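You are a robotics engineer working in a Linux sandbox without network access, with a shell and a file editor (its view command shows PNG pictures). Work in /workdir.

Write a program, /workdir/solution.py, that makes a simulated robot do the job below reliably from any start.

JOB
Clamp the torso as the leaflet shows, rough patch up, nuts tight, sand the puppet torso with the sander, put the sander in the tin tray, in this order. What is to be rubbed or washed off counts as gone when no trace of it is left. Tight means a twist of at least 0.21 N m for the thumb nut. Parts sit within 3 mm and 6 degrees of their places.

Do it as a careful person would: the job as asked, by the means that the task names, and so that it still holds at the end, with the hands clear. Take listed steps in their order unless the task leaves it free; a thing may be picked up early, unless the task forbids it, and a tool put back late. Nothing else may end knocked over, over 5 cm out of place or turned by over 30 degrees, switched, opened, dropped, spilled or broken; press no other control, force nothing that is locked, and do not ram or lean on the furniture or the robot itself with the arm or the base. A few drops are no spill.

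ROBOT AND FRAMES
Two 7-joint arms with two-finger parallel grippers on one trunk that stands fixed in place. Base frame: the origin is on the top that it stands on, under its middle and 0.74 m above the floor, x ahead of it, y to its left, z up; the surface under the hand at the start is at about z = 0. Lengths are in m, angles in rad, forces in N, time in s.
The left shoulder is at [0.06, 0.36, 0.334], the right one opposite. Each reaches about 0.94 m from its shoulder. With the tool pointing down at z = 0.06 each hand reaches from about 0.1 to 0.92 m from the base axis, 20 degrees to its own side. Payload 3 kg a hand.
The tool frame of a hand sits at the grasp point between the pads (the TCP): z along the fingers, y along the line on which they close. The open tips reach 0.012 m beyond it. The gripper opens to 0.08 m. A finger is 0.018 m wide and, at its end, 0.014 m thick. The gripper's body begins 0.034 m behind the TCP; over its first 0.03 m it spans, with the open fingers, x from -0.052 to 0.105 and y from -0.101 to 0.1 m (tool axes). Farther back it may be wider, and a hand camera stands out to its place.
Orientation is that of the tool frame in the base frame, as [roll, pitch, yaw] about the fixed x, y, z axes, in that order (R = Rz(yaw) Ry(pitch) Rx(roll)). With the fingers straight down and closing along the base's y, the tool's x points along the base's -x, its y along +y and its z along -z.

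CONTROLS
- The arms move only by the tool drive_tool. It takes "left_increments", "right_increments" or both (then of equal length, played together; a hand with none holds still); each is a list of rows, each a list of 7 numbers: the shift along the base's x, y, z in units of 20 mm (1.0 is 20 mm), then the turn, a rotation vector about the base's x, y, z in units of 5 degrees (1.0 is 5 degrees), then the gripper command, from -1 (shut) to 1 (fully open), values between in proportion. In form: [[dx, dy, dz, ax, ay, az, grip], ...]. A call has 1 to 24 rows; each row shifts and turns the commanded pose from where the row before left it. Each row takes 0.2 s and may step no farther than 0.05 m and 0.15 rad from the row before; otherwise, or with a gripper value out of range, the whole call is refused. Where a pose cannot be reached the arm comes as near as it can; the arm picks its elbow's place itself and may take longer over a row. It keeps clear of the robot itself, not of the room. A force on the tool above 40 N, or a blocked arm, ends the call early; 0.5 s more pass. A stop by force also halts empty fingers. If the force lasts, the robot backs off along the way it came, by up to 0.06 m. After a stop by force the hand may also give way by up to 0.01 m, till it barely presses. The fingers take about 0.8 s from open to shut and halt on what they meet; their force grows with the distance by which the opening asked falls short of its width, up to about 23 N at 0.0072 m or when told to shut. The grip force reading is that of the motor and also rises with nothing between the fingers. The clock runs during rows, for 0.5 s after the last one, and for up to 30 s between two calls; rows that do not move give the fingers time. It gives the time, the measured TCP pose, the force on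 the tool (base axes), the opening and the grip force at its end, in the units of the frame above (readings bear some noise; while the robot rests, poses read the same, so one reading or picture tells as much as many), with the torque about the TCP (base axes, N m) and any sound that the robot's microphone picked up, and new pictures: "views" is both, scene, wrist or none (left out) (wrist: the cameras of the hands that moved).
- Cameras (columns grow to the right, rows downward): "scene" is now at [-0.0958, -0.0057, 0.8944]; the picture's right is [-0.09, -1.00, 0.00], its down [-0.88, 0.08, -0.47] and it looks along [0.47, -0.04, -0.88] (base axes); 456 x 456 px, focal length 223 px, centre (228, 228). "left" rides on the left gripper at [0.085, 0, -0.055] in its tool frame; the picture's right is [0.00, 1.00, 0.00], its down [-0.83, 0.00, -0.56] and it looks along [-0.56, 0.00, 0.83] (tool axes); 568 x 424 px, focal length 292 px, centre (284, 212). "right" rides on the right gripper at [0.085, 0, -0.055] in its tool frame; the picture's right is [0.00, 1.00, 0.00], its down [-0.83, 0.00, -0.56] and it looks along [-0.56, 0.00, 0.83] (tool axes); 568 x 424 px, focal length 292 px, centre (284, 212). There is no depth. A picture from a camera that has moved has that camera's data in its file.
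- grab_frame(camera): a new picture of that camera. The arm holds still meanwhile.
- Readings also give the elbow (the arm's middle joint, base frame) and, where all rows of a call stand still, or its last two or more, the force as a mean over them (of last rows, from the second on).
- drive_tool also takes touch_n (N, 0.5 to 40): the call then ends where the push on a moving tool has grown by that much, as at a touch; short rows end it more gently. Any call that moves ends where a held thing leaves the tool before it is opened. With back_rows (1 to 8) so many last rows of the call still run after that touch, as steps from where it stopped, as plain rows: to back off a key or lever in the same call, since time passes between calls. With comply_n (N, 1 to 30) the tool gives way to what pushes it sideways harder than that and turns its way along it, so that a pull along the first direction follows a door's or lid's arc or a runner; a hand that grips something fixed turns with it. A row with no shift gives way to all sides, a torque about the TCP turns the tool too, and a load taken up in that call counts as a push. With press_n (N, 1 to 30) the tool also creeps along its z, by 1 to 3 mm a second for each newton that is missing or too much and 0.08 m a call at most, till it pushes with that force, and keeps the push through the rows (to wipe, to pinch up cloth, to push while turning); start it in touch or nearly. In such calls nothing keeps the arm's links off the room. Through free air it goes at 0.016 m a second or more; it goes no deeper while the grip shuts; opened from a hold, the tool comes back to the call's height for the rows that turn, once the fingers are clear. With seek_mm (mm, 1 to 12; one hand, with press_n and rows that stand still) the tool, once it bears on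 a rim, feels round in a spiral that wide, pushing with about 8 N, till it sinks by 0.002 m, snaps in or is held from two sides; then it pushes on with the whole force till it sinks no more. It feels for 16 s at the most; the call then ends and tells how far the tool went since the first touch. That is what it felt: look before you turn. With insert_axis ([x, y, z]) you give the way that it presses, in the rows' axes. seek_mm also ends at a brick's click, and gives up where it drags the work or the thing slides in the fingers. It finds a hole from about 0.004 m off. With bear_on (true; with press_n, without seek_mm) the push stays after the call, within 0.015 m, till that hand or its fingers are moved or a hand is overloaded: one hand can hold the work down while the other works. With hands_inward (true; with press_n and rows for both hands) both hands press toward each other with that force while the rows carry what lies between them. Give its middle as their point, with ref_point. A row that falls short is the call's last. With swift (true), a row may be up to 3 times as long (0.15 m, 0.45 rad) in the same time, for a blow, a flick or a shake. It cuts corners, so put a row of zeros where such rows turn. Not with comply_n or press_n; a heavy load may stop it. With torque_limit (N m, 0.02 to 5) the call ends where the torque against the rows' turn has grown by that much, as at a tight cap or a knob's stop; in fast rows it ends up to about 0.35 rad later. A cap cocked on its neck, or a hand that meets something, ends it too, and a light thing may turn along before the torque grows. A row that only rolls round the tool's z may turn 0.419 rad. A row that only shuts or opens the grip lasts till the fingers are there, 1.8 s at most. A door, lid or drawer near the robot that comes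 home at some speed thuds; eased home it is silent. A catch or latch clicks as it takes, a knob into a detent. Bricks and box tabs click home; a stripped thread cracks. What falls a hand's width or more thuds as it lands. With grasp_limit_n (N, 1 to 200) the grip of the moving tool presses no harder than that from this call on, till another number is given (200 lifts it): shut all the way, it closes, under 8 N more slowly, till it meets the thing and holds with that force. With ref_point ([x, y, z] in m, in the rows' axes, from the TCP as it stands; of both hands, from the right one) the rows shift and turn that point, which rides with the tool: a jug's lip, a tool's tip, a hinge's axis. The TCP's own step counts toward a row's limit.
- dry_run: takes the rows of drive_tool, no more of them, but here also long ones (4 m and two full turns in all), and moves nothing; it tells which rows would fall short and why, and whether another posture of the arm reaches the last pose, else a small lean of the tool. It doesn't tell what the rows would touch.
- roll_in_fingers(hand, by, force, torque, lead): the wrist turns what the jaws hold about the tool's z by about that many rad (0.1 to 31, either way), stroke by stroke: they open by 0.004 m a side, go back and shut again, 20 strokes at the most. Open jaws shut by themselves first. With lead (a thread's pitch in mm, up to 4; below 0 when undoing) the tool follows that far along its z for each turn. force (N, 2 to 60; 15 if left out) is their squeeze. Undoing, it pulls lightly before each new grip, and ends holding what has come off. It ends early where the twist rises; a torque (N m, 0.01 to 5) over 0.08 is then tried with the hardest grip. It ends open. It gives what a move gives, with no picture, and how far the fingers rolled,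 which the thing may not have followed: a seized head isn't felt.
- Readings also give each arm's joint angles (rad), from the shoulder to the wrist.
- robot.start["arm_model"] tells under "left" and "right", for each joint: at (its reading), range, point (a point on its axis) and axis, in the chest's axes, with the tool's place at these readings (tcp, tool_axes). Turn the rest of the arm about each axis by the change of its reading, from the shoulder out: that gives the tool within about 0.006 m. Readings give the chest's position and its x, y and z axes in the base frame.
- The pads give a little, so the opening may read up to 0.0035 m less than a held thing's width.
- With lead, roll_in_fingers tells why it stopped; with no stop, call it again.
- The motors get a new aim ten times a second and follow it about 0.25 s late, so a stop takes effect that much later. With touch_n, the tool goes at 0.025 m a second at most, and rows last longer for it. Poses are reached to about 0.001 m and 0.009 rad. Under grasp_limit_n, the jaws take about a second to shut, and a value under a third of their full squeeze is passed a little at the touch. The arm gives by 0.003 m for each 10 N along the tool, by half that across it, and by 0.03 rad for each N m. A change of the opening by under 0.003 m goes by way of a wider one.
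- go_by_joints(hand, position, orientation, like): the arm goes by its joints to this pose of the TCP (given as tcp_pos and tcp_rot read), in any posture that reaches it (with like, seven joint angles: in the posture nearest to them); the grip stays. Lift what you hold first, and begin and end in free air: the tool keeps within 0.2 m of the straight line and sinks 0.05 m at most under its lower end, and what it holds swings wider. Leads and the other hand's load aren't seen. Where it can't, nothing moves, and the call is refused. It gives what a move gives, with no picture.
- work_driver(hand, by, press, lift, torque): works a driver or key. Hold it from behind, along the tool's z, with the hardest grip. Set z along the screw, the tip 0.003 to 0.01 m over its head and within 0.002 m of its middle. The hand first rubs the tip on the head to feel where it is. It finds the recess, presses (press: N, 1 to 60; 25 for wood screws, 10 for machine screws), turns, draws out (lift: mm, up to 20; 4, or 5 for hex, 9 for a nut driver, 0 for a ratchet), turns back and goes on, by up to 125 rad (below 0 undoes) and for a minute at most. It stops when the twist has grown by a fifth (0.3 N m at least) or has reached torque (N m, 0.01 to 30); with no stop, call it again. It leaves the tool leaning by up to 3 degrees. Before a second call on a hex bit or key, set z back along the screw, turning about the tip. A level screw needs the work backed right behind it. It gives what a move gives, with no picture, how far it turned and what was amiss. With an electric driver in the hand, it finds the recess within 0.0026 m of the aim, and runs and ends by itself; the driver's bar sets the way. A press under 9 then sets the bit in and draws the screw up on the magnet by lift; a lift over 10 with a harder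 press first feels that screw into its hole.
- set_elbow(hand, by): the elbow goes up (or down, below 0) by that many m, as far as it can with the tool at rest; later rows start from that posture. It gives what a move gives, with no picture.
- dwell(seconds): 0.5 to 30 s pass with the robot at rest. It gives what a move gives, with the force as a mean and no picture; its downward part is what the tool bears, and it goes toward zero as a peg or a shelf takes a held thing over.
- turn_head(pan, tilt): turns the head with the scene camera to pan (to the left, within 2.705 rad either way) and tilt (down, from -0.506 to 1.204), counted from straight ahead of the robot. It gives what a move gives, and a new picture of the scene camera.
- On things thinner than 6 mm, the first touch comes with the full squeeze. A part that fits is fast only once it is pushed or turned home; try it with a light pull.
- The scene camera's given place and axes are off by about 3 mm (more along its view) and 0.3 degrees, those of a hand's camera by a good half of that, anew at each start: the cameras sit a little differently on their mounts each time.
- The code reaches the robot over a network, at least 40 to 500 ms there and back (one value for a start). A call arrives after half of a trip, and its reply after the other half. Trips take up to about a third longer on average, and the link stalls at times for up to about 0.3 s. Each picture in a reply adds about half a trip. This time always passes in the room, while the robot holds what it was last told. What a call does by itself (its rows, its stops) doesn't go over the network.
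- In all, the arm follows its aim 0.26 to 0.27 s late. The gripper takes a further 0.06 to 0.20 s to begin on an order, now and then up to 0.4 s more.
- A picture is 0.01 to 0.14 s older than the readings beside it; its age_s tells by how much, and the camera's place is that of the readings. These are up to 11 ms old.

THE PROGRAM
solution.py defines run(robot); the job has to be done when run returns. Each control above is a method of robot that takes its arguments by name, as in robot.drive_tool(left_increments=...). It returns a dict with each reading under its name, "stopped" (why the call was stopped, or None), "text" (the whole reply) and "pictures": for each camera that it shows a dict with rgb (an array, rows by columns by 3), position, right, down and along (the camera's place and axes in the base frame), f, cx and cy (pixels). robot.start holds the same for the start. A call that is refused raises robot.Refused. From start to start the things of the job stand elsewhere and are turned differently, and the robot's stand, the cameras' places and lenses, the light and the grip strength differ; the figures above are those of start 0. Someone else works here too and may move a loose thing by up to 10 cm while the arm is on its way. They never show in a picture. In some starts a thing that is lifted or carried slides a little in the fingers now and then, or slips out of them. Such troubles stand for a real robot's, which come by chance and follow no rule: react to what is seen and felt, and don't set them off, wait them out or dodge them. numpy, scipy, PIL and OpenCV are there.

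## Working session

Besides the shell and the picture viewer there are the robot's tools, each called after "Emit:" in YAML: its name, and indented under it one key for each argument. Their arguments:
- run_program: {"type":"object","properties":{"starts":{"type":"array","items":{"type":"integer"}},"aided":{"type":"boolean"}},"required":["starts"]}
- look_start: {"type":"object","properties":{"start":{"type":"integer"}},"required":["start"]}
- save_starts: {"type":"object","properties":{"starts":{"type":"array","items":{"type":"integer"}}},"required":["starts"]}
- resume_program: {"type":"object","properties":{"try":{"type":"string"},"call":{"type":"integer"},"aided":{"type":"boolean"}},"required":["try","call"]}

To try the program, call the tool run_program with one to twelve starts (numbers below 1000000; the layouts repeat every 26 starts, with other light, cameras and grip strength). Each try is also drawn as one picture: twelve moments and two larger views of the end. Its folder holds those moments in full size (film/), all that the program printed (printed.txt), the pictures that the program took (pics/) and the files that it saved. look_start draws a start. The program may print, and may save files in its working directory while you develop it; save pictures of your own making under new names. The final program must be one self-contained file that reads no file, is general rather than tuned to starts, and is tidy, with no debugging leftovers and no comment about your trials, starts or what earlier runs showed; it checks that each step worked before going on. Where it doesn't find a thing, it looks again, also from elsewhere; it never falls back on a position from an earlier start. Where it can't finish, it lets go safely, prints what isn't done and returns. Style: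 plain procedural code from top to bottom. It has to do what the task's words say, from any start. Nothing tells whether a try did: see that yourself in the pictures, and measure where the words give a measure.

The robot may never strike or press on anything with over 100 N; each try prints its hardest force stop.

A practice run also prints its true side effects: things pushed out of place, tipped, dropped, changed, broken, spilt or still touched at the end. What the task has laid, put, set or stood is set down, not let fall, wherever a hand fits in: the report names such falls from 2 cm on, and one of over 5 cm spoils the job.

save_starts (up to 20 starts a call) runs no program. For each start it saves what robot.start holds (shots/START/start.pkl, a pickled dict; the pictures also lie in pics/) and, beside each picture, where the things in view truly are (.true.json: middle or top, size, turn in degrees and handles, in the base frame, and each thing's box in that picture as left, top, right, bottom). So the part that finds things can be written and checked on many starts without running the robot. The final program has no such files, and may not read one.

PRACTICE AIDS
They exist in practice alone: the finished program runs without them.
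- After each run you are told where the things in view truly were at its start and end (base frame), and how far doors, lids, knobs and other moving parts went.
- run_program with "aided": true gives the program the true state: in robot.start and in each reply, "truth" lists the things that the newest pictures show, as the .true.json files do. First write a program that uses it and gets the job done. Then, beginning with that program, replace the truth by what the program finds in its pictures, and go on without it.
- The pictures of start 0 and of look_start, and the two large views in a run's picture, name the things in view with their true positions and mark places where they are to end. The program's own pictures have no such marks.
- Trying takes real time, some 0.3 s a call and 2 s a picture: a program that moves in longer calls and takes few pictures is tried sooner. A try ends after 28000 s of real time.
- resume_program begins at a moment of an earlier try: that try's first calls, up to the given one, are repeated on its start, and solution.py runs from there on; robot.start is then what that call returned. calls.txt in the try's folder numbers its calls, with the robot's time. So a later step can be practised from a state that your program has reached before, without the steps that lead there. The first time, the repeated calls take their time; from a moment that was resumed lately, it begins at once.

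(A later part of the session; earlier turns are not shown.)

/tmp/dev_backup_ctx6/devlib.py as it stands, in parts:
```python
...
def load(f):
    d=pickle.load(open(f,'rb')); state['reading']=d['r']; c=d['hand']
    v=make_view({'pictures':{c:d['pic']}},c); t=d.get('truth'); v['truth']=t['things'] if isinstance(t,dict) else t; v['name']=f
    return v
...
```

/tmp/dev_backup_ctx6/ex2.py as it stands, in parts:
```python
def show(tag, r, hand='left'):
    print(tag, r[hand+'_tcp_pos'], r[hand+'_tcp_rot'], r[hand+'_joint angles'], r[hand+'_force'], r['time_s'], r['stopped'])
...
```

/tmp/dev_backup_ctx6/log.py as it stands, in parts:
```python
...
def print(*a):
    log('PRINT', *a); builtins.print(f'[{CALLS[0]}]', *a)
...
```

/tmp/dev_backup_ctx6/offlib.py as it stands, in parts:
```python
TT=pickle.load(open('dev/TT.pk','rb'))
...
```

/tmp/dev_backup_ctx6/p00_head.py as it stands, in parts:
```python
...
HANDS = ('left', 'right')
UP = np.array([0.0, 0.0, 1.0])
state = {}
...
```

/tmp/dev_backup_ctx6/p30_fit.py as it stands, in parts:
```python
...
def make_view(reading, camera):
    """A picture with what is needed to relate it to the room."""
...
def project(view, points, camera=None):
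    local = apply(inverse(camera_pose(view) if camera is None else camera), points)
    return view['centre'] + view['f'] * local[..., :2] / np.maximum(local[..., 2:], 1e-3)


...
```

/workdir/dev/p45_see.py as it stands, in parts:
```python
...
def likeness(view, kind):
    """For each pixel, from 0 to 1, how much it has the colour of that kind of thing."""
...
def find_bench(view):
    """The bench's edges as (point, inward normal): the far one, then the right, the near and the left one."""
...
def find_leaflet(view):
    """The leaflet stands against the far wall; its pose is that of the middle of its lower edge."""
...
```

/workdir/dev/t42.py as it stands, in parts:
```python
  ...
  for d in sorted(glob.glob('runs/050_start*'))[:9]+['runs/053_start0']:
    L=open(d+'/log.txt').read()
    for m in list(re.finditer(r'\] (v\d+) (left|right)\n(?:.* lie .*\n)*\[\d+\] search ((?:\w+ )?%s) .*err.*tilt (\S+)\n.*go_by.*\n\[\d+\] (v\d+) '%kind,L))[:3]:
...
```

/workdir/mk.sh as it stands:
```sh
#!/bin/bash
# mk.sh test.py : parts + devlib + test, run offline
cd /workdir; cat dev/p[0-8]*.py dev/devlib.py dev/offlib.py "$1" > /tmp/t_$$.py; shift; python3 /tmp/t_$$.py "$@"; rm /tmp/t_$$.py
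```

```bash
cd /workdir && grep -H "passed its limit" runs/0[3-5]*/log.txt | sed 's/runs\///; s/\/log.txt//; s/(the readings.*//; s/the force on the tool passed its//' | cut -c1-190 | tail -50
```

```text
035_start11:[202]   roll_ l {'by': 20, 'torque': 0.32} [415.5  71.4  90.3] F [ 0.3  0.9 -1.3] gap 0.0 stopped:  limit at 40 N 
035_start11:[202] PRINT Setback in "run the second nut down": turning the nut was cut short:  limit at 40 N 
035_start6:[254]   roll_ l {'by': 20, 'torque': 0.32} [315.4  67.3  92.1] F [-0.3 -0.2 -0.1] gap 31.3 stopped:  limit at 40 N 
035_start6:[254] PRINT Setback in "tighten the first nut": turning the nut was cut short:  limit at 40 N 
037_start6:[61]   go_by r  [311.2  51.   87.8] F [-1.8 -5.6  2.7] gap 45.4 stopped (right hand):  limit at 54 N 
037_start6:[66]   go_by r  [310.5  52.5  91.4] F [-0.6  0.6  1.3] gap 46.5 stopped (right hand):  limit at 58 N 
037_start6:[70]   drive r  [308.7  30.3  86.5] F [-9.1  0.7  0.2] gap 37.4 stopped in row 1 (right hand):  limit at 42 N 
037_start6:[71]   go_by r  [315.7  44.1  91. ] F [1.  0.6 0.5] gap 36.5 stopped (right hand):  limit at 40 N 
038_start6:[19]   go_by r  [311.7  50.9  87.9] F [-1.2 -3.   1.7] gap 45.7 stopped (right hand):  limit at 55 N 
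040_start12:[284]   drive l {'press_n': 3, 'torque_limit': 0.7} [234.1 -71.   91.3] F [-0.1 -0.9 -0.5] gap 29.7 tq 0.0 grip 35.4 stopped in row 6 (left hand):  limit at 47 N 
040_start12:[304]   drive l {'press_n': 3, 'torque_limit': 0.7} [232.  -76.6  91.3] F [-9.4 -1.2  0.7] gap 30.7 tq 0.21 grip 34.8 stopped in row 7 (left hand):  limit at 44 N 
040_start12:[316]   drive l {'press_n': 3, 'torque_limit': 0.7} [233.4 -77.6  90.4] F [-0.9  0.2  0.1] gap 31.0 tq 0.0 grip 35.0 stopped in row 8 (left hand):  limit at 43 N 
040_start12:[427]   drive r {'press_n': 3, 'torque_limit': 0.7} [290.4 -32.1  93.5] F [ 6.7  3.7 -0.3] gap 31.3 tq 0.0 grip 34.6 stopped in row 7 (right hand):  limit at 41 N 
040_start12:[439]   drive r {'press_n': 3, 'torque_limit': 0.7} [287.6 -33.2  93. ] F [ 2.   2.6 -0.3] gap 30.8 tq 0.03 grip 34.5 stopped in row 7 (right hand):  limit at 42 N 
040_start12:[527]   drive l  [227.  -80.3  90.6] F [-0.5 -0.5  0.1] gap 38.9 stopped in row 1 (left hand):  limit at 40 N 
040_start2:[380]   drive r {'press_n': 3, 'torque_limit': 0.7} [301.8 -31.4  96.6] F [-0.5 -0.5  0.8] gap 31.0 tq 0.0 grip 40.2 stopped in row 9 (right hand):  limit at 48 N 
040_start2:[405]   drive r  [293.8 -32.2  90.7] F [0.  1.4 0.7] gap 34.3 stopped in row 1 (right hand):  limit at 40 N 
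040_start7:[300]   drive l {'press_n': 3, 'torque_limit': 0.7} [219.6 -84.6  96.9] F [-0.6  1.8  0. ] gap 30.8 tq 0.04 grip 29.3 stopped in row 6 (left hand):  limit at 40 N 
040_start7:[320]   drive l {'press_n': 3, 'torque_limit': 0.7} [217.7 -89.9  98.7] F [-1.7  1.3  0.1] gap 29.7 tq 0.04 grip 29.6 stopped in row 5 (left hand):  limit at 41 N 
040_start7:[332]   drive l {'press_n': 3, 'torque_limit': 0.7} [217.7 -86.7  97.8] F [0.2 0.8 0.9] gap 30.2 tq -0.03 grip 29.1 stopped in row 6 (left hand):  limit at 44 N 
040_start7:[344]   drive l {'press_n': 3, 'torque_limit': 0.7} [221.3 -79.9  96.5] F [5.1 0.9 0.1] gap 30.8 tq 0.05 grip 29.3 stopped in row 8 (left hand):  limit at 40 N 
040_start7:[368]   drive l {'press_n': 3, 'torque_limit': 0.7} [216.9 -87.8  96. ] F [-0.3 -0.3  0.8] gap 30.7 tq 0.26 grip 29.1 stopped in row 6 (left hand):  limit at 40 N 
040_start7:[470]   drive r {'press_n': 3, 'torque_limit': 0.7} [289.5 -35.1  93.2] F [2.4 5.6 0.9] gap 30.9 tq 0.06 grip 29.2 stopped in row 6 (right hand):  limit at 40 N 
040_start7:[482]   drive r {'press_n': 3, 'torque_limit': 0.7} [289.4 -30.6  93.9] F [ 4.9  0.6 -1. ] gap 31.1 tq 0.0 grip 28.8 stopped in row 9 (right hand):  limit at 40 N 
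040_start7:[509]   drive r  [298.4 -38.4  94.1] F [0.1 0.3 1.7] gap 30.6 stopped in row 1 (right hand):  limit at 40 N 
040_start7:[510]   drive r {'press_n': 3, 'torque_limit': 0.7} [288.  -31.9  93.9] F [ 1.6  1.8 -0.5] gap 30.7 tq 0.01 grip 28.9 stopped in row 8 (right hand):  limit at 40 N 
040_start7:[522]   drive r {'press_n': 3, 'torque_limit': 0.7} [293.2 -30.3  92.1] F [0.1 1.1 0.7] gap 31.2 tq 0.02 grip 28.8 stopped in row 9 (right hand):  limit at 40 N 
040_start7:[525]   drive r  [294.7 -31.9  95.5] F [ 0.2  0.3 -0.5] gap 30.6 stopped in row 1 (right hand):  limit at 40 N 
040_start7:[584]   drive l {'press_n': 3, 'torque_limit': 0.7} [293.8 -30.2  93.3] F [-1.5  2.5  3. ] gap 31.0 tq 0.25 grip 29.1 stopped in row 7 (left hand):  limit at 40 N 
040_start7:[592]   drive l {'press_n': 3, 'torque_limit': 0.7} [294.1 -30.4  91.8] F [ 0.9 -0.7  0.4] gap 31.0 tq 0.1 grip 29.4 stopped in row 8 (left hand):  limit at 40 N 
040_start7:[600]   drive l {'press_n': 3, 'torque_limit': 0.7} [294.1 -30.4  91.8] F [ 0.1 -2.1  0.1] gap 31.0 tq 0.0 grip 28.9 stopped in row 8 (left hand):  limit at 40 N 
040_start7:[604]   drive l {'press_n': 3, 'torque_limit': 0.7} [294.1 -29.4  95.2] F [-0.2 -1.4 -0.6] gap 30.6 tq 0.21 grip 29.1 stopped in row 3 (left hand):  limit at 40 N 
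040_start9:[336]   drive l {'press_n': 3, 'torque_limit': 0.7} [315.6  -3.2  92.5] F [-0.7  0.2  0.8] gap 31.0 tq 0.06 grip 24.9 stopped in row 4 (left hand):  limit at 40 N 
040_start9:[340]   drive l {'press_n': 3, 'torque_limit': 0.7} [315.7  -3.1  95.3] F [-0.4  0.5  1.7] gap 30.6 tq 0.16 grip 25.1 stopped in row 4 (left hand):  limit at 40 N 
040_start9:[448]   drive l {'press_n': 3, 'torque_limit': 0.7} [395.7 -15.6  89.8] F [0.  0.4 0.1] gap 31.0 tq 0.25 grip 25.0 stopped in row 8 (left hand):  limit at 40 N 
050_start15:[290]   drive l {'torque_limit': 0.7} [314.7  67.   94.5] F [-0.4  0.6  0.9] gap 30.8 tq 0.06 grip 25.8 [144.0] stopped in row 6 (left hand):  limit at 40 N 
050_start20:[367]   drive r  [225.8 -80.2  95.2] F [ 0.7 -1.7  1.1] gap 30.6 stopped in row 1 (right hand):  limit at 40 N 
050_start22:[238]   drive l  [315.3  67.8  94.8] F [-0.6  0.8  0.9] gap 31.2 stopped in row 1 (left hand):  limit at 40 N 
050_start22:[255]   drive l {'torque_limit': 0.7} [315.1  66.6  95.3] F [-0.6  2.5  2.7] gap 30.8 tq -0.03 grip 26.1 [4.0] stopped in row 3 (left hand):  limit at 40 N 
050_start22:[278]   drive l {'torque_limit': 0.7} [315.2  67.3  94.9] F [-2.1  0.9  1.2] gap 31.0 tq 0.29 grip 24.0 [3.0] stopped in row 8 (left hand):  limit at 40 N 
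050_start22:[406]   drive l {'torque_limit': 0.7} [398.5  53.6  95.3] F [-0.9  0.8  0.9] gap 30.9 tq 0.16 grip 25.1 [4.0, -29.0] stopped in row 8 (left hand):  limit at 40 N 
055_start14:[279]   drive l  [244.6  67.7  95.9] F [-1.5  0.4  1.8] gap 30.7 stopped in row 1 (left hand):  limit at 40 N 
055_start14:[295]   drive l  [244.6  66.5  95.3] F [-2.   1.6  4.1] gap 30.8 stopped in row 1 (left hand):  limit at 40 N 
055_start5:[295]   drive r {'torque_limit': 0.7} [275.7 -79.8  93.1] F [-2.  -0.9  0.7] gap 30.8 tq 0.03 grip 29.2 [-139.0] stopped in row 3 (right hand):  limit at 40 N 
```

Emit:
run_program:
  starts: [26,28,32,33,34,35,36,37,38,39,41,43]
  aided: true

```text
start 26: the program ran to its end; ended at 930 s after 498 calls; force stops 0; side effects: none; picture: runs/056_start26/film.png
truly, at the start (base frame, m): waist cradle middle [0.262, 0.109, 0.017], turned -71.0 degrees; puppet torso middle [0.419, 0.271, 0.031], turned -96.0 degrees; clamp bar middle [0.151, -0.12, 0.013], turned 132.0 degrees; thumb nut middle [0.195, 0.037, 0.009], turned -43.0 degrees; thumb nut middle [0.197, -0.289, 0.009], turned 11.0 degrees; sander middle [0.24, -0.214, 0.016], turned 145.0 degrees; jig tray top [0.386, -0.406, 0.004], turned -67.0 degrees; torso rest middle [0.419, 0.272, 0.014], turned -96.0 degrees; leaflet middle [0.623, -0.128, 0.133], turned -98.0 degrees; tin tray middle [0.386, -0.406, 0.009], turned -67.0 degrees
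truly, at the end (base frame, m): waist cradle middle [0.357, -0.01, 0.035], turned -100.0 degrees; puppet torso middle [0.349, -0.059, 0.052], turned -99.0 degrees; clamp bar middle [0.357, -0.01, 0.065], turned 80.0 degrees; thumb nut middle [0.315, -0.004, 0.086], turned -110.0 degrees; thumb nut middle [0.398, -0.017, 0.086], turned -64.0 degrees; sander middle [0.388, -0.408, 0.02], turned 23.0 degrees; jig tray top [0.386, -0.406, 0.004], turned -67.0 degrees
[498] The torso is clamped and sanded, and the sander is in the tray.

start 28: the program ran to its end; ended at 961 s after 584 calls; force stops 0; side effects: none; picture: runs/056_start28/film.png
truly, at the start (base frame, m): waist cradle middle [0.129, -0.072, 0.017], turned 161.0 degrees; puppet torso middle [0.239, 0.307, 0.025], turned 125.0 degrees; clamp bar middle [0.296, -0.303, 0.013], turned -118.0 degrees; sander middle [0.484, -0.16, 0.016], turned 51.0 degrees; jig tray top [0.465, -0.307, 0.004], turned -87.0 degrees; leaflet middle [0.534, 0.05, 0.133], turned -54.0 degrees; torso rest middle [0.211, 0.214, 0.014], turned -71.0 degrees; tin tray middle [0.465, -0.307, 0.009], turned -87.0 degrees
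truly, at the end (base frame, m): waist cradle middle [0.26, -0.055, 0.035], turned 126.0 degrees; puppet torso middle [0.289, -0.095, 0.052], turned -55.0 degrees; clamp bar middle [0.259, -0.055, 0.065], turned -54.0 degrees; thumb nut middle [0.225, -0.079, 0.086], turned -54.0 degrees; thumb nut middle [0.294, -0.03, 0.086], turned 93.0 degrees; sander middle [0.466, -0.305, 0.02], turned 3.0 degrees; jig tray top [0.465, -0.307, 0.004], turned -87.0 degrees
[184] Setback in "put the bar over the torso": the bar does not go down to its place
[584] The torso is clamped and sanded, and the sander is in the tray.

start 32: the program ran to its end; ended at 763 s after 455 calls; force stops 0; side effects: none; picture: runs/056_start32/film.png
truly, at the start (base frame, m): waist cradle middle [0.173, 0.091, 0.017], turned 168.0 degrees; puppet torso middle [0.429, 0.238, 0.03], turned 121.0 degrees; clamp bar middle [0.187, -0.198, 0.013], turned -113.0 degrees; thumb nut middle [0.209, -0.001, 0.009], turned 131.0 degrees; thumb nut middle [0.252, -0.149, 0.009], turned -67.0 degrees; sander middle [0.368, -0.204, 0.016], turned 2.0 degrees; jig tray top [0.44, -0.345, 0.004], turned -120.0 degrees; leaflet middle [0.625, -0.06, 0.133], turned -99.0 degrees; torso rest middle [0.439, 0.248, 0.014], turned -131.0 degrees; tin tray middle [0.44, -0.345, 0.009], turned -120.0 degrees
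truly, at the end (base frame, m): waist cradle middle [0.357, 0.06, 0.035], turned 81.0 degrees; puppet torso middle [0.349, 0.011, 0.052], turned -99.0 degrees; clamp bar middle [0.356, 0.061, 0.065], turned -100.0 degrees; thumb nut middle [0.398, 0.054, 0.086], turned 114.0 degrees; thumb nut middle [0.315, 0.067, 0.086], turned -67.0 degrees; sander middle [0.439, -0.346, 0.02], turned -60.0 degrees; jig tray top [0.44, -0.345, 0.004], turned -120.0 degrees
[455] The torso is clamped and sanded, and the sander is in the tray.

start 33: the program ran to its end; ended at 1016 s after 557 calls; force stops 0; side effects: none; picture: runs/056_start33/film.png
truly, at the start (base frame, m): waist cradle middle [0.142, -0.086, 0.017], turned 8.0 degrees; puppet torso middle [0.114, 0.169, 0.031], turned -90.0 degrees; clamp bar middle [0.259, -0.434, 0.013], turned 16.0 degrees; thumb nut middle [0.226, -0.213, 0.009], turned -137.0 degrees; thumb nut middle [0.242, -0.278, 0.009], turned -27.0 degrees; sander middle [0.411, -0.255, 0.016], turned -67.0 degrees; jig tray top [0.486, -0.397, 0.004], turned -23.0 degrees; leaflet middle [0.539, 0.044, 0.133], turned -53.0 degrees; tin tray middle [0.486, -0.397, 0.009], turned -23.0 degrees
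truly, at the end (base frame, m): waist cradle middle [0.259, -0.054, 0.035], turned -54.0 degrees; puppet torso middle [0.289, -0.095, 0.052], turned -54.0 degrees; clamp bar middle [0.259, -0.055, 0.065], turned 126.0 degrees; thumb nut middle [0.294, -0.03, 0.086], turned 39.0 degrees; thumb nut middle [0.225, -0.079, 0.086], turned 124.0 degrees; sander middle [0.487, -0.396, 0.02], turned 158.0 degrees; jig tray top [0.486, -0.397, 0.004], turned -23.0 degrees
[557] The torso is clamped and sanded, and the sander is in the tray.

start 34: the program ran to its end; ended at 1417 s after 655 calls; force stops 0; side effects: none; picture: runs/056_start34/film.png
truly, at the start (base frame, m): waist cradle middle [0.268, 0.01, 0.017], turned 152.0 degrees; puppet torso middle [0.574, 0.123, 0.024], turned 112.0 degrees; clamp bar middle [0.245, -0.368, 0.013], turned -40.0 degrees; thumb nut middle [0.277, -0.091, 0.009], turned 108.0 degrees; sander middle [0.34, -0.429, 0.016], turned -20.0 degrees; jig tray top [0.41, -0.57, 0.004], turned -86.0 degrees; leaflet middle [0.625, -0.272, 0.133], turned -99.0 degrees; torso rest middle [0.519, 0.047, 0.014], turned -84.0 degrees; tin tray middle [0.41, -0.57, 0.009], turned -86.0 degrees
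truly, at the end (base frame, m): waist cradle middle [0.357, -0.152, 0.035], turned -99.0 degrees; puppet torso middle [0.349, -0.201, 0.052], turned -99.0 degrees; clamp bar middle [0.356, -0.152, 0.065], turned -99.0 degrees; thumb nut middle [0.315, -0.145, 0.086], turned 72.0 degrees; thumb nut middle [0.398, -0.159, 0.086], turned -47.0 degrees; sander middle [0.414, -0.57, 0.02], turned 93.0 degrees; jig tray top [0.41, -0.57, 0.004], turned -86.0 degrees
[202] Setback in "put the bar over the torso": the bar does not go down to its place
[574] Setback in "sand the rough patch": the sander slipped out of the fingers
[655] The torso is clamped and sanded, and the sander is in the tray.

start 35: the program ran to its end; ended at 827 s after 471 calls; force stops 0; side effects: none; picture: runs/056_start35/film.png
truly, at the start (base frame, m): waist cradle middle [0.384, 0.132, 0.017], turned 45.0 degrees; puppet torso middle [0.504, 0.254, 0.032], turned -91.0 degrees; clamp bar middle [0.292, -0.247, 0.013], turned 57.0 degrees; thumb nut middle [0.13, -0.081, 0.009], turned -151.0 degrees; thumb nut middle [0.226, -0.377, 0.009], turned 154.0 degrees; sander middle [0.431, -0.257, 0.016], turned -29.0 degrees; jig tray top [0.42, -0.409, 0.004], turned -138.0 degrees; leaflet middle [0.625, -0.13, 0.133], turned -99.0 degrees; torso rest middle [0.517, 0.235, 0.014], turned -81.0 degrees; tin tray middle [0.42, -0.409, 0.009], turned -138.0 degrees
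truly, at the end (base frame, m): puppet torso middle [0.349, -0.059, 0.052], turned -99.0 degrees; clamp bar middle [0.356, -0.01, 0.065], turned 81.0 degrees; thumb nut middle [0.315, -0.004, 0.086], turned -160.0 degrees; thumb nut middle [0.398, -0.017, 0.086], turned 22.0 degrees; sander middle [0.423, -0.408, 0.02], turned -47.0 degrees; jig tray top [0.42, -0.409, 0.004], turned -138.0 degrees
[471] The torso is clamped and sanded, and the sander is in the tray.

start 36: the program ran to its end; ended at 915 s after 475 calls; force stops 0; side effects: none; picture: runs/056_start36/film.png
truly, at the start (base frame, m): waist cradle middle [0.205, 0.12, 0.017], turned 55.0 degrees; puppet torso middle [0.481, 0.306, 0.031], turned -92.0 degrees; clamp bar middle [0.16, -0.215, 0.013], turned -8.0 degrees; thumb nut middle [0.236, -0.104, 0.009], turned 134.0 degrees; thumb nut middle [0.179, 0.025, 0.009], turned -7.0 degrees; sander middle [0.403, -0.19, 0.016], turned 1.0 degrees; jig tray top [0.337, -0.329, 0.004], turned -52.0 degrees; leaflet middle [0.625, -0.06, 0.133], turned -99.0 degrees; torso rest middle [0.481, 0.307, 0.014], turned -92.0 degrees; tin tray middle [0.337, -0.329, 0.009], turned -52.0 degrees
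truly, at the end (base frame, m): waist cradle middle [0.356, 0.06, 0.035], turned 80.0 degrees; puppet torso middle [0.349, 0.011, 0.052], turned -99.0 degrees; clamp bar middle [0.357, 0.061, 0.065], turned -99.0 degrees; thumb nut middle [0.315, 0.067, 0.086], turned 89.0 degrees; thumb nut middle [0.398, 0.054, 0.086], turned -78.0 degrees; sander middle [0.343, -0.334, 0.02], turned -23.0 degrees; jig tray top [0.337, -0.329, 0.004], turned -52.0 degrees
[475] The torso is clamped and sanded, and the sander is in the tray.

start 37: the program ran to its end; ended at 241 s after 177 calls; force stops 174, the hardest at 70 N; side effects: none; picture: runs/056_start37/film.png
truly, at the start (base frame, m): waist cradle middle [0.199, 0.041, 0.017], turned -6.0 degrees; puppet torso middle [0.477, 0.324, 0.024], turned 132.0 degrees; clamp bar middle [0.319, -0.18, 0.013], turned 120.0 degrees; thumb nut middle [0.104, -0.143, 0.009], turned 83.0 degrees; sander middle [0.444, -0.182, 0.016], turned 2.0 degrees; jig tray top [0.423, -0.372, 0.004], turned -85.0 degrees; leaflet middle [0.625, -0.06, 0.133], turned -99.0 degrees; torso rest middle [0.534, 0.28, 0.014], turned -115.0 degrees
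truly, at the end (base frame, m): waist cradle middle [0.199, 0.041, 0.017], turned -6.0 degrees; puppet torso middle [0.477, 0.324, 0.024], turned 132.0 degrees; clamp bar middle [0.319, -0.18, 0.013], turned 120.0 degrees; thumb nut middle [0.104, -0.143, 0.009], turned 83.0 degrees; sander middle [0.444, -0.182, 0.016], turned 2.0 degrees; jig tray top [0.423, -0.372, 0.004], turned -85.0 degrees; batik panel middle [0.565, 0.938, 0.07], turned -99.0 degrees
[3] Setback in "find the things": the right arm found no way to its resting place
[5] Setback in "find the things": the right arm found no way to its resting place
[7] Setback in "find the things": the right arm found no way to its resting place
[32] Setback in "find the things": not found: jig, cradle, bar, sander, tray, torso, rest, first nut, second nut
[56] Setback in "find the things": not found: jig, cradle, bar, sander, tray, torso, rest, first nut, second nut
[81] Setback in "find the things": not found: jig, cradle, bar, sander, tray, torso, rest, first nut, second nut
[105] Setback in "find the things": not found: jig, cradle, bar, sander, tray, torso, rest, first nut, second nut
[129] Setback in "find the things": not found: jig, cradle, bar, sander, tray, torso, rest, first nut, second nut
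[153] Setback in "find the things": not found: jig, cradle, bar, sander, tray, torso, rest, first nut, second nut
[177] Setback in "find the things": not found: jig, cradle, bar, sander, tray, torso, rest, first nut, second nut
[177] Not done: find the things; put the cradle on the studs; lay the torso in the cradle; put the bar over the torso; screw the first nut on; screw the second nut on; retighten the first nut; check the torso in the clamp; sand the rough patch; put the sander in the tray; check the torso again; take the hands clear

start 38: the program ran to its end; ended at 240 s after 116 calls; force stops 0; side effects: none; picture: runs/056_start38/film.png
truly, at the start (base frame, m): waist cradle middle [0.193, 0.025, 0.017], turned -51.0 degrees; puppet torso middle [0.202, 0.238, 0.032], turned 5.0 degrees; clamp bar middle [0.383, -0.278, 0.013], turned -2.0 degrees; thumb nut middle [0.324, -0.461, 0.009], turned -18.0 degrees; thumb nut middle [0.213, -0.281, 0.009], turned 176.0 degrees; sander middle [0.472, -0.15, 0.016], turned 36.0 degrees; jig tray top [0.582, -0.295, 0.004], turned -80.0 degrees; leaflet middle [0.534, 0.05, 0.133], turned -54.0 degrees; tin tray middle [0.582, -0.295, 0.009], turned -80.0 degrees; torso rest middle [0.212, 0.22, 0.014], turned -28.0 degrees
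truly, at the end (base frame, m): waist cradle middle [0.26, -0.055, 0.035], turned 126.0 degrees; puppet torso middle [0.227, 0.228, 0.032], turned -8.0 degrees; clamp bar middle [0.383, -0.278, 0.013], turned -2.0 degrees; thumb nut middle [0.213, -0.281, 0.009], turned 176.0 degrees; sander middle [0.472, -0.15, 0.016], turned 36.0 degrees; torso rest middle [0.215, 0.214, 0.014], turned -32.0 degrees; leaflet middle [0.534, 0.05, 0.133], turned -54.0 degrees
[112] Setback in "lay the torso in the cradle": there is no free place for the torso
[112] Setback in "lay the torso in the cradle": there is no free place for the torso
[112] Setback in "lay the torso in the cradle": there is no free place for the torso
[112] Setback in "lay the torso in the cradle": there is no free place for the torso
[112] Setback in "lay the torso in the cradle": there is no free place for the torso
[112] Setback in "lay the torso in the cradle": there is no free place for the torso
[112] Setback in "lay the torso in the cradle": there is no free place for the torso
[112] Setback in "lay the torso in the cradle": there is no free place for the torso
[112] Setback in "lay the torso in the cradle": there is no free place for the torso
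[112] Setback in "lay the torso in the cradle": there is no free place for the torso
[112] Setback in "set down what is held": there is no free place for the torso
[112] Setback in "set down what is held": there is no free place for the torso
[112] Setback in "set down what is held": there is no free place for the torso
[112] Setback in "set down what is held": there is no free place for the torso
[112] Setback in "set down what is held": there is no free place for the torso
[112] Setback in "set down what is held": there is no free place for the torso
[112] Setback in "set down what is held": there is no free place for the torso
[112] Setback in "set down what is held": there is no free place for the torso
[112] Setback in "set down what is held": there is no free place for the torso
[112] Setback in "set down what is held": there is no free place for the torso
[116] Not done: lay the torso in the cradle; put the bar over the torso; screw the first nut on; screw the second nut on; retighten the first nut; check the torso in the clamp; sand the rough patch; put the sander in the tray; check the torso again; take the hands clear

start 39: the program ran to its end; ended at 1012 s after 589 calls; force stops 0; side effects: none; picture: runs/056_start39/film.png
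truly, at the start (base frame, m): waist cradle middle [0.3, 0.072, 0.017], turned 162.0 degrees; puppet torso middle [0.459, 0.264, 0.029], turned 119.0 degrees; clamp bar middle [0.281, -0.345, 0.013], turned -87.0 degrees; thumb nut middle [0.223, -0.065, 0.009], turned -40.0 degrees; thumb nut middle [0.173, -0.234, 0.009], turned -40.0 degrees; sander middle [0.411, -0.363, 0.016], turned -28.0 degrees; jig tray top [0.335, -0.503, 0.004], turned 177.0 degrees; leaflet middle [0.625, -0.201, 0.133], turned -99.0 degrees; torso rest middle [0.477, 0.175, 0.014], turned -95.0 degrees; tin tray middle [0.335, -0.503, 0.009], turned 177.0 degrees
truly, at the end (base frame, m): waist cradle middle [0.357, -0.081, 0.035], turned -99.0 degrees; puppet torso middle [0.348, -0.131, 0.052], turned -99.0 degrees; clamp bar middle [0.357, -0.081, 0.065], turned -99.0 degrees; thumb nut middle [0.398, -0.088, 0.086], turned -77.0 degrees; thumb nut middle [0.315, -0.074, 0.086], turned -119.0 degrees; sander middle [0.336, -0.505, 0.02], turned -93.0 degrees; jig tray top [0.335, -0.503, 0.004], turned 177.0 degrees
[45] Setback in "put the cradle on the studs": the cradle slipped out of the fingers
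[589] The torso is clamped and sanded, and the sander is in the tray.

start 41: the program ran to its end; ended at 896 s after 507 calls; force stops 0; side effects: none; picture: runs/056_start41/film.png
truly, at the start (base frame, m): waist cradle middle [0.16, 0.083, 0.017], turned 107.0 degrees; puppet torso middle [0.59, 0.379, 0.025], turned -22.0 degrees; clamp bar middle [0.188, -0.262, 0.013], turned 150.0 degrees; thumb nut middle [0.179, -0.011, 0.009], turned 30.0 degrees; thumb nut middle [0.216, -0.086, 0.009], turned 143.0 degrees; sander middle [0.438, -0.212, 0.016], turned 12.0 degrees; jig tray top [0.347, -0.303, 0.004], turned -131.0 degrees; leaflet middle [0.625, -0.06, 0.133], turned -99.0 degrees; torso rest middle [0.521, 0.303, 0.014], turned -126.0 degrees
truly, at the end (base frame, m): waist cradle middle [0.357, 0.061, 0.035], turned 81.0 degrees; puppet torso middle [0.349, 0.011, 0.052], turned -99.0 degrees; clamp bar middle [0.357, 0.061, 0.065], turned 81.0 degrees; thumb nut middle [0.315, 0.067, 0.086], turned 20.0 degrees; thumb nut middle [0.398, 0.054, 0.086], turned 141.0 degrees; sander middle [0.348, -0.302, 0.02], turned -11.0 degrees; jig tray top [0.347, -0.303, 0.004], turned -131.0 degrees
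[507] The torso is clamped and sanded, and the sander is in the tray.

start 43: the program ran to its end; ended at 956 s after 445 calls; force stops 0; side effects: none; picture: runs/056_start43/film.png
truly, at the start (base frame, m): waist cradle middle [0.129, -0.006, 0.017], turned 105.0 degrees; puppet torso middle [0.219, 0.233, 0.024], turned 89.0 degrees; clamp bar middle [0.365, -0.292, 0.013], turned 157.0 degrees; thumb nut middle [0.541, -0.306, 0.009], turned -107.0 degrees; thumb nut middle [0.282, -0.259, 0.009], turned -33.0 degrees; sander middle [0.461, -0.242, 0.016], turned 86.0 degrees; jig tray top [0.512, -0.412, 0.004], turned 100.0 degrees; leaflet middle [0.533, 0.047, 0.133], turned -52.0 degrees; tin tray middle [0.512, -0.412, 0.009], turned 100.0 degrees; torso rest middle [0.173, 0.187, 0.014], turned -63.0 degrees
truly, at the end (base frame, m): waist cradle middle [0.259, -0.055, 0.035], turned 126.0 degrees; puppet torso middle [0.289, -0.096, 0.052], turned -54.0 degrees; clamp bar middle [0.26, -0.055, 0.065], turned 126.0 degrees; thumb nut middle [0.294, -0.03, 0.086], turned -88.0 degrees; thumb nut middle [0.225, -0.079, 0.086], turned -71.0 degrees; sander middle [0.513, -0.414, 0.02], turned -20.0 degrees; jig tray top [0.512, -0.412, 0.004], turned 100.0 degrees
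[445] The torso is clamped and sanded, and the sander is in the tray.
```

View /workdir/runs/056_start37/film.png

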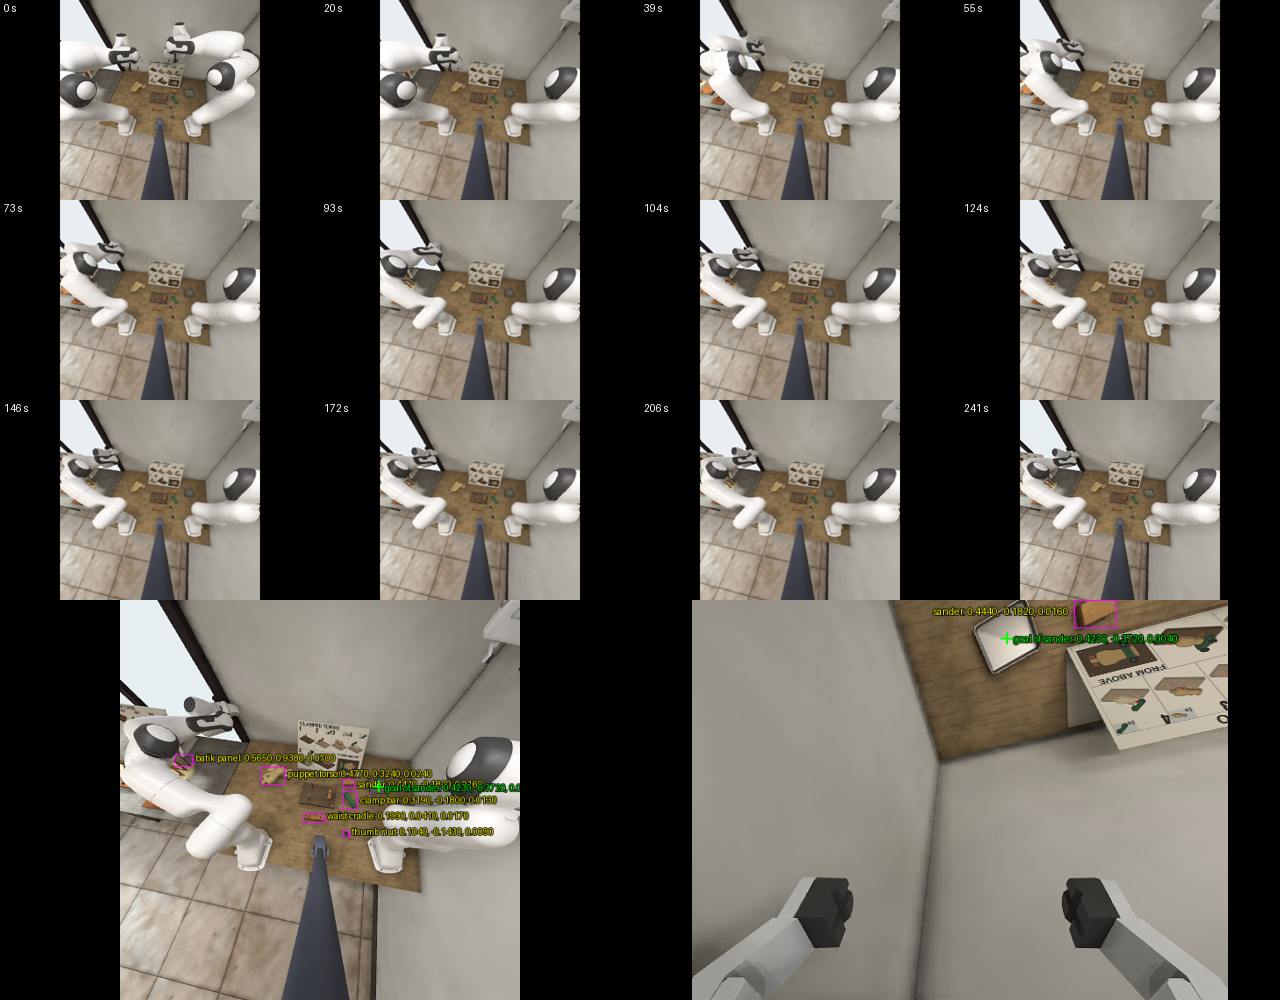

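```bash
cd /workdir; head -20 runs/056_start37/log.txt | cut -c1-260; head -12 runs/056_start37/calls.txt; awk -F'[][]' '$2>=85' runs/056_start38/log.txt | grep -v PRINT | cut -c1-200
```

```text
[0] ===== find the things t 0.0 cpu 1
[2]   go_by r  [ 474.8 -515.6  650.3] F [2.6 2.8 0. ] gap 79.9 stopped (right hand): the force on the tool passed its limit at 40 N (the readings are from after the stop) 
[3]   go_by r  [ 467.6 -514.1  654.1] F [ 0.4  1.2 -0.5] gap 79.9 stopped (right hand): the force on the tool passed its limit at 40 N (the readings are from after the stop) 
[3] PRINT Setback in "find the things": the right arm found no way to its resting place
[4]   go_by r  [ 460.5 -512.6  660. ] F [-0.2  1.9  0.4] gap 79.9 stopped (right hand): the force on the tool passed its limit at 40 N (the readings are from after the stop) 
[5]   go_by r  [ 455.3 -511.7  663.2] F [ 0.8  0.8 -0.5] gap 79.9 stopped (right hand): the force on the tool passed its limit at 40 N (the readings are from after the stop) 
[5] PRINT Setback in "find the things": the right arm found no way to its resting place
[6]   go_by r  [ 450.2 -510.6  666.2] F [0.7 0.9 0. ] gap 79.9 stopped (right hand): the force on the tool passed its limit at 40 N (the readings are from after the stop) 
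[7]   go_by r  [ 434.  -506.7  678.2] F [1.3 0.  2.8] gap 79.9 stopped (right hand): the force on the tool passed its limit at 70 N (the readings are from after the stop) 
[7] PRINT Setback in "find the things": the right arm found no way to its resting place
[9]   go_by l  [732.7 418.5 315.2] F [-4.2 -0.3 -1.5] gap 79.8 stopped (left hand): the force on the tool passed its limit at 40 N (the readings are from after the stop) UNLIKE [-0.1  0.3  0.   1.8 -0.   0.9 -1.4] [-0.2  0.5 -0.   1.6 -0.   0.8 -1.9]
[10]   go_by l  [733.8 423.2 313.4] F [ 0.   0.6 -0.1] gap 79.8 stopped (left hand): the force on the tool passed its limit at 40 N (the readings are from after the stop) 
[11]   go_by l  [735.9 430.9 310.6] F [ 0.2  0.4 -0.4] gap 79.8 stopped (left hand): the force on the tool passed its limit at 40 N (the readings are from after the stop) UNLIKE [-0.1  0.3  0.   1.8 -0.   0.8 -1.5] [-0.3  0.6  0.2  1.5 -0.2  0.8 -2.1]
[12]   go_by l  [736.6 434.5 310.9] F [0.5 0.4 0.1] gap 79.8 stopped (left hand): the force on the tool passed its limit at 40 N (the readings are from after the stop) 
[13]   go_by l  [739.5 443.  307.5] F [-1.4 -0.6 -0.3] gap 79.8 stopped (left hand): the force on the tool passed its limit at 44 N (the readings are from after the stop) UNLIKE [-0.2  0.3  0.   1.9 -0.   0.7 -1.6] [-0.1  0.6 -0.2  1.5  0.1  0.8 -2.3]
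[14]   go_by l  [742.5 447.9 306.4] F [0.1 0.3 0.2] gap 79.8 stopped (left hand): the force on the tool passed its limit at 40 N (the readings are from after the stop) 
[15]   go_by l  [747.5 458.1 304.8] F [ 0.2 -0.2 -0.1] gap 79.8 stopped (left hand): the force on the tool passed its limit at 40 N (the readings are from after the stop) UNLIKE [-0.2  0.3  0.1  1.9 -0.   0.6 -1.8] [-0.5  0.6  0.3  1.5 -0.2  0.7 -2.5]
[16]   go_by l  [751.6 467.4 304.4] F [-0.2  1.   0.1] gap 79.8 stopped (left hand): the force on the tool passed its limit at 40 N (the readings are from after the stop) 
[17]   go_by l  [753.2 471.3 303.1] F [-0.9  0.3 -0.6] gap 79.8 stopped (left hand): the force on the tool passed its limit at 40 N (the readings are from after the stop) UNLIKE [-0.3  0.3  0.1  1.9 -0.   0.5 -2. ] [-0.5  0.6  0.3  1.5 -0.4  0.7 -2.3]
[18]   go_by l  [755.2 475.6 303.3] F [-0.7  0.2 -0.2] gap 79.8 stopped (left hand): the force on the tool passed its limit at 40 N (the readings are from after the stop) 
1 6.2 s go_by_joints
2 7.6 s go_by_joints
3 8.6 s go_by_joints
4 13.7 s go_by_joints
5 14.7 s go_by_joints
6 19.6 s go_by_joints
7 20.6 s go_by_joints
8 27.7 s go_by_joints
9 29.5 s go_by_joints
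10 30.5 s go_by_joints
11 31.5 s go_by_joints
12 32.5 s go_by_joints
[85] v016 right
[85] load cradle True 2 1.0 moved [ 0.2 -0.3 -1. ] r[ 0.  -0.1  0.3] err [-0.5  0.8  0.2] yaw -88/-88.0 tilt 0/0
[89] v017 right
[89] load cradle True 2 0.98 moved [ 0.7  1.1 -0.2] r[ 0.  -0.3  0. ] err [-1.  -0.  -0.2] yaw 126/126.0 tilt 0/0
[89] refit_jig 0.91 [285.2 -91.2   0. ] r[  0.    0.  -54.3]
[92] v018 right
[92] load cradle True 2 1.0 moved [0.2 0.1 0.2] r[ 0.2  0.  -0. ] err [-1.3  0.6  0.2] yaw 126/126.0 tilt 0/0
[92] refit_jig 0.89 [284.9 -91.3   0. ] r[  0.    0.  -54.3]
[93]   drive r {'touch_n': 4} [289.6 -34.2  77.7] F [-0.4  0.4 -0.2] gap 25.3 stopped in row 19 (right hand): TOUCH 
[94]   drive r {'touch_n': 4} [289.4 -33.4  60.7] F [-0.2  0.  -0.3] gap 25.3  
[95]   drive r  [289.4 -33.4  60.7] F [-0.2  0.2 -0.4] gap 39.2  
[96]   drive r  [289.6 -31.9 140.8] F [-0.1 -0.1  0.5] gap 39.2  
[98] v019 right
[98] refit_jig 0.84 [285.1 -91.1   0. ] r[  0.    0.  -54.3]
[98] check cradle True 0.84 0.99 [-45.1   0.4  18.4] r[   0.1   -0.3 -179.9] err [-0.9  0.8  0.4] yaw 126/126.0 tilt 0/0
[98] ===== lay the torso in the cradle t 175.0 cpu 33
[98] best_grasp torso n=2 cost inf left
[98] best_grasp torso n=2500 cost 4.0 right
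[101]   drive r  [199.7 230.6 156.7] F [-0.3 -0.1  0.7] gap 79.1  
[103] v020 right
[103] search torso 0.93 [201.3 238.   32.3] r[1.9 0.  4.5] err [-0.7 -0.   0.3] yaw 4/5.0 tilt 2/2
[104]   go_by r  [186.6 233.3  80.8] F [-0.4 -1.1  0.9] gap 79.1  
[106] v021 right
[107]   drive r {'touch_n': 6} [178.2 235.   35.3] F [0.  0.  0.5] gap 79.1  
[108]   go_by r  [178.3 236.   35.4] F [-0.5 -1.2 -0.6] gap 79.1  
[109]   drive r  [178.2 236.1  35.4] F [-0.4 -0.8  0.3] gap 57.4  
[110]   drive r  [199.5 227.4 156.5] F [ 0.1  0.5 -0.8] gap 57.4  
[112] v022 right
[112] load torso True 93 0.71 moved [-23.5   4.5   2.2] r[-3.7 38.6 -3.5] err [-31.3   2.6  18.5] yaw -10/-7.0 tilt 38/1
[112] ===== set down what is held t 200.2 cpu 54
[112] ===== let go t 200.2 cpu 65
[113]   drive r {'touch_n': 3} [201.3 227.2  83.1] F [-0.1 -0.1 -0.7] gap 57.4  
[114]   drive r {'touch_n': 3} [201.1 227.1  42.2] F [ 0.  -0.1  1.3] gap 57.0 stopped in row 16 (right hand): TOUCH 
[115]   drive r  [201.1 227.   42.1] F [ 0.  -0.8  0. ] gap 71.1  
[116]   drive r  [202.1 226.  139.6] F [-0.2 -0.3  0.2] gap 71.1  
```

Emit:
save_starts:
  starts: [37,38]

```text
shots/37: start.pkl, pics/000_scene.true.json, pics/000_right.true.json, pics/000_left.true.json
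shots/38: start.pkl, pics/000_scene.true.json, pics/000_right.true.json, pics/000_left.true.json
```

```bash
cd /workdir && cat > dev/t49.py <<'E'
import sys
ims=[]
for s in sys.argv[1:]:
    st=pickle.load(open(f'shots/{s}/start.pkl','rb'))
    state.update(arm_model=st['arm_model'],reading=st,camera_error=dict.fromkeys((*HANDS,'scene'),np.eye(4)),held={},things={})
    v=make_view(st,'scene'); e=state['edges']=find_bench(v); L=find_leaflet(v)
    print(s,[(round(float(p@n),3),round(float(np.degrees(np.arctan2(n[1],n[0]))))) for p,n in e], None if L is None else show(L), [ (t['centre'],t['yaw']) for t in TT[int(s)%26] if t['name']=='leaflet'])
    like=likeness(v,'bench')
    im=v['rgb'].copy()
    for p,n in e:
        t=np.cross(UP,n); px=project(v,p+np.linspace(-1,1,200)[:,None]*t)
        for x,y in px: cv2.circle(im,(int(x),int(y)),1,(0,255,255),-1)
    ims.append(np.hstack([im,np.dstack([(like*255).astype(np.uint8)]*3)]))
cv2.imwrite('v/a.png',cv2.resize(np.vstack(ims)[...,::-1],None,fx=1.3,fy=1.3))
E
./mk.sh dev/t49.py 37 11
```

```text
37 [(-1.295, -180), (-1.3, 90), (-0.539, 0), (-1.295, -90)] [1286.4981  779.6544    0.    ] rot [  0.       0.     -89.2568] [([0.625, -0.06, 0.133], -99.0)]
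11 [(-0.729, 171), (-0.523, 81), (-0.094, -9), (-0.677, -99)] [536.0609 -44.9111   0.    ] rot [ -0.      -0.     -98.8635] [([0.625, -0.06, 0.133], -99.0)]
```

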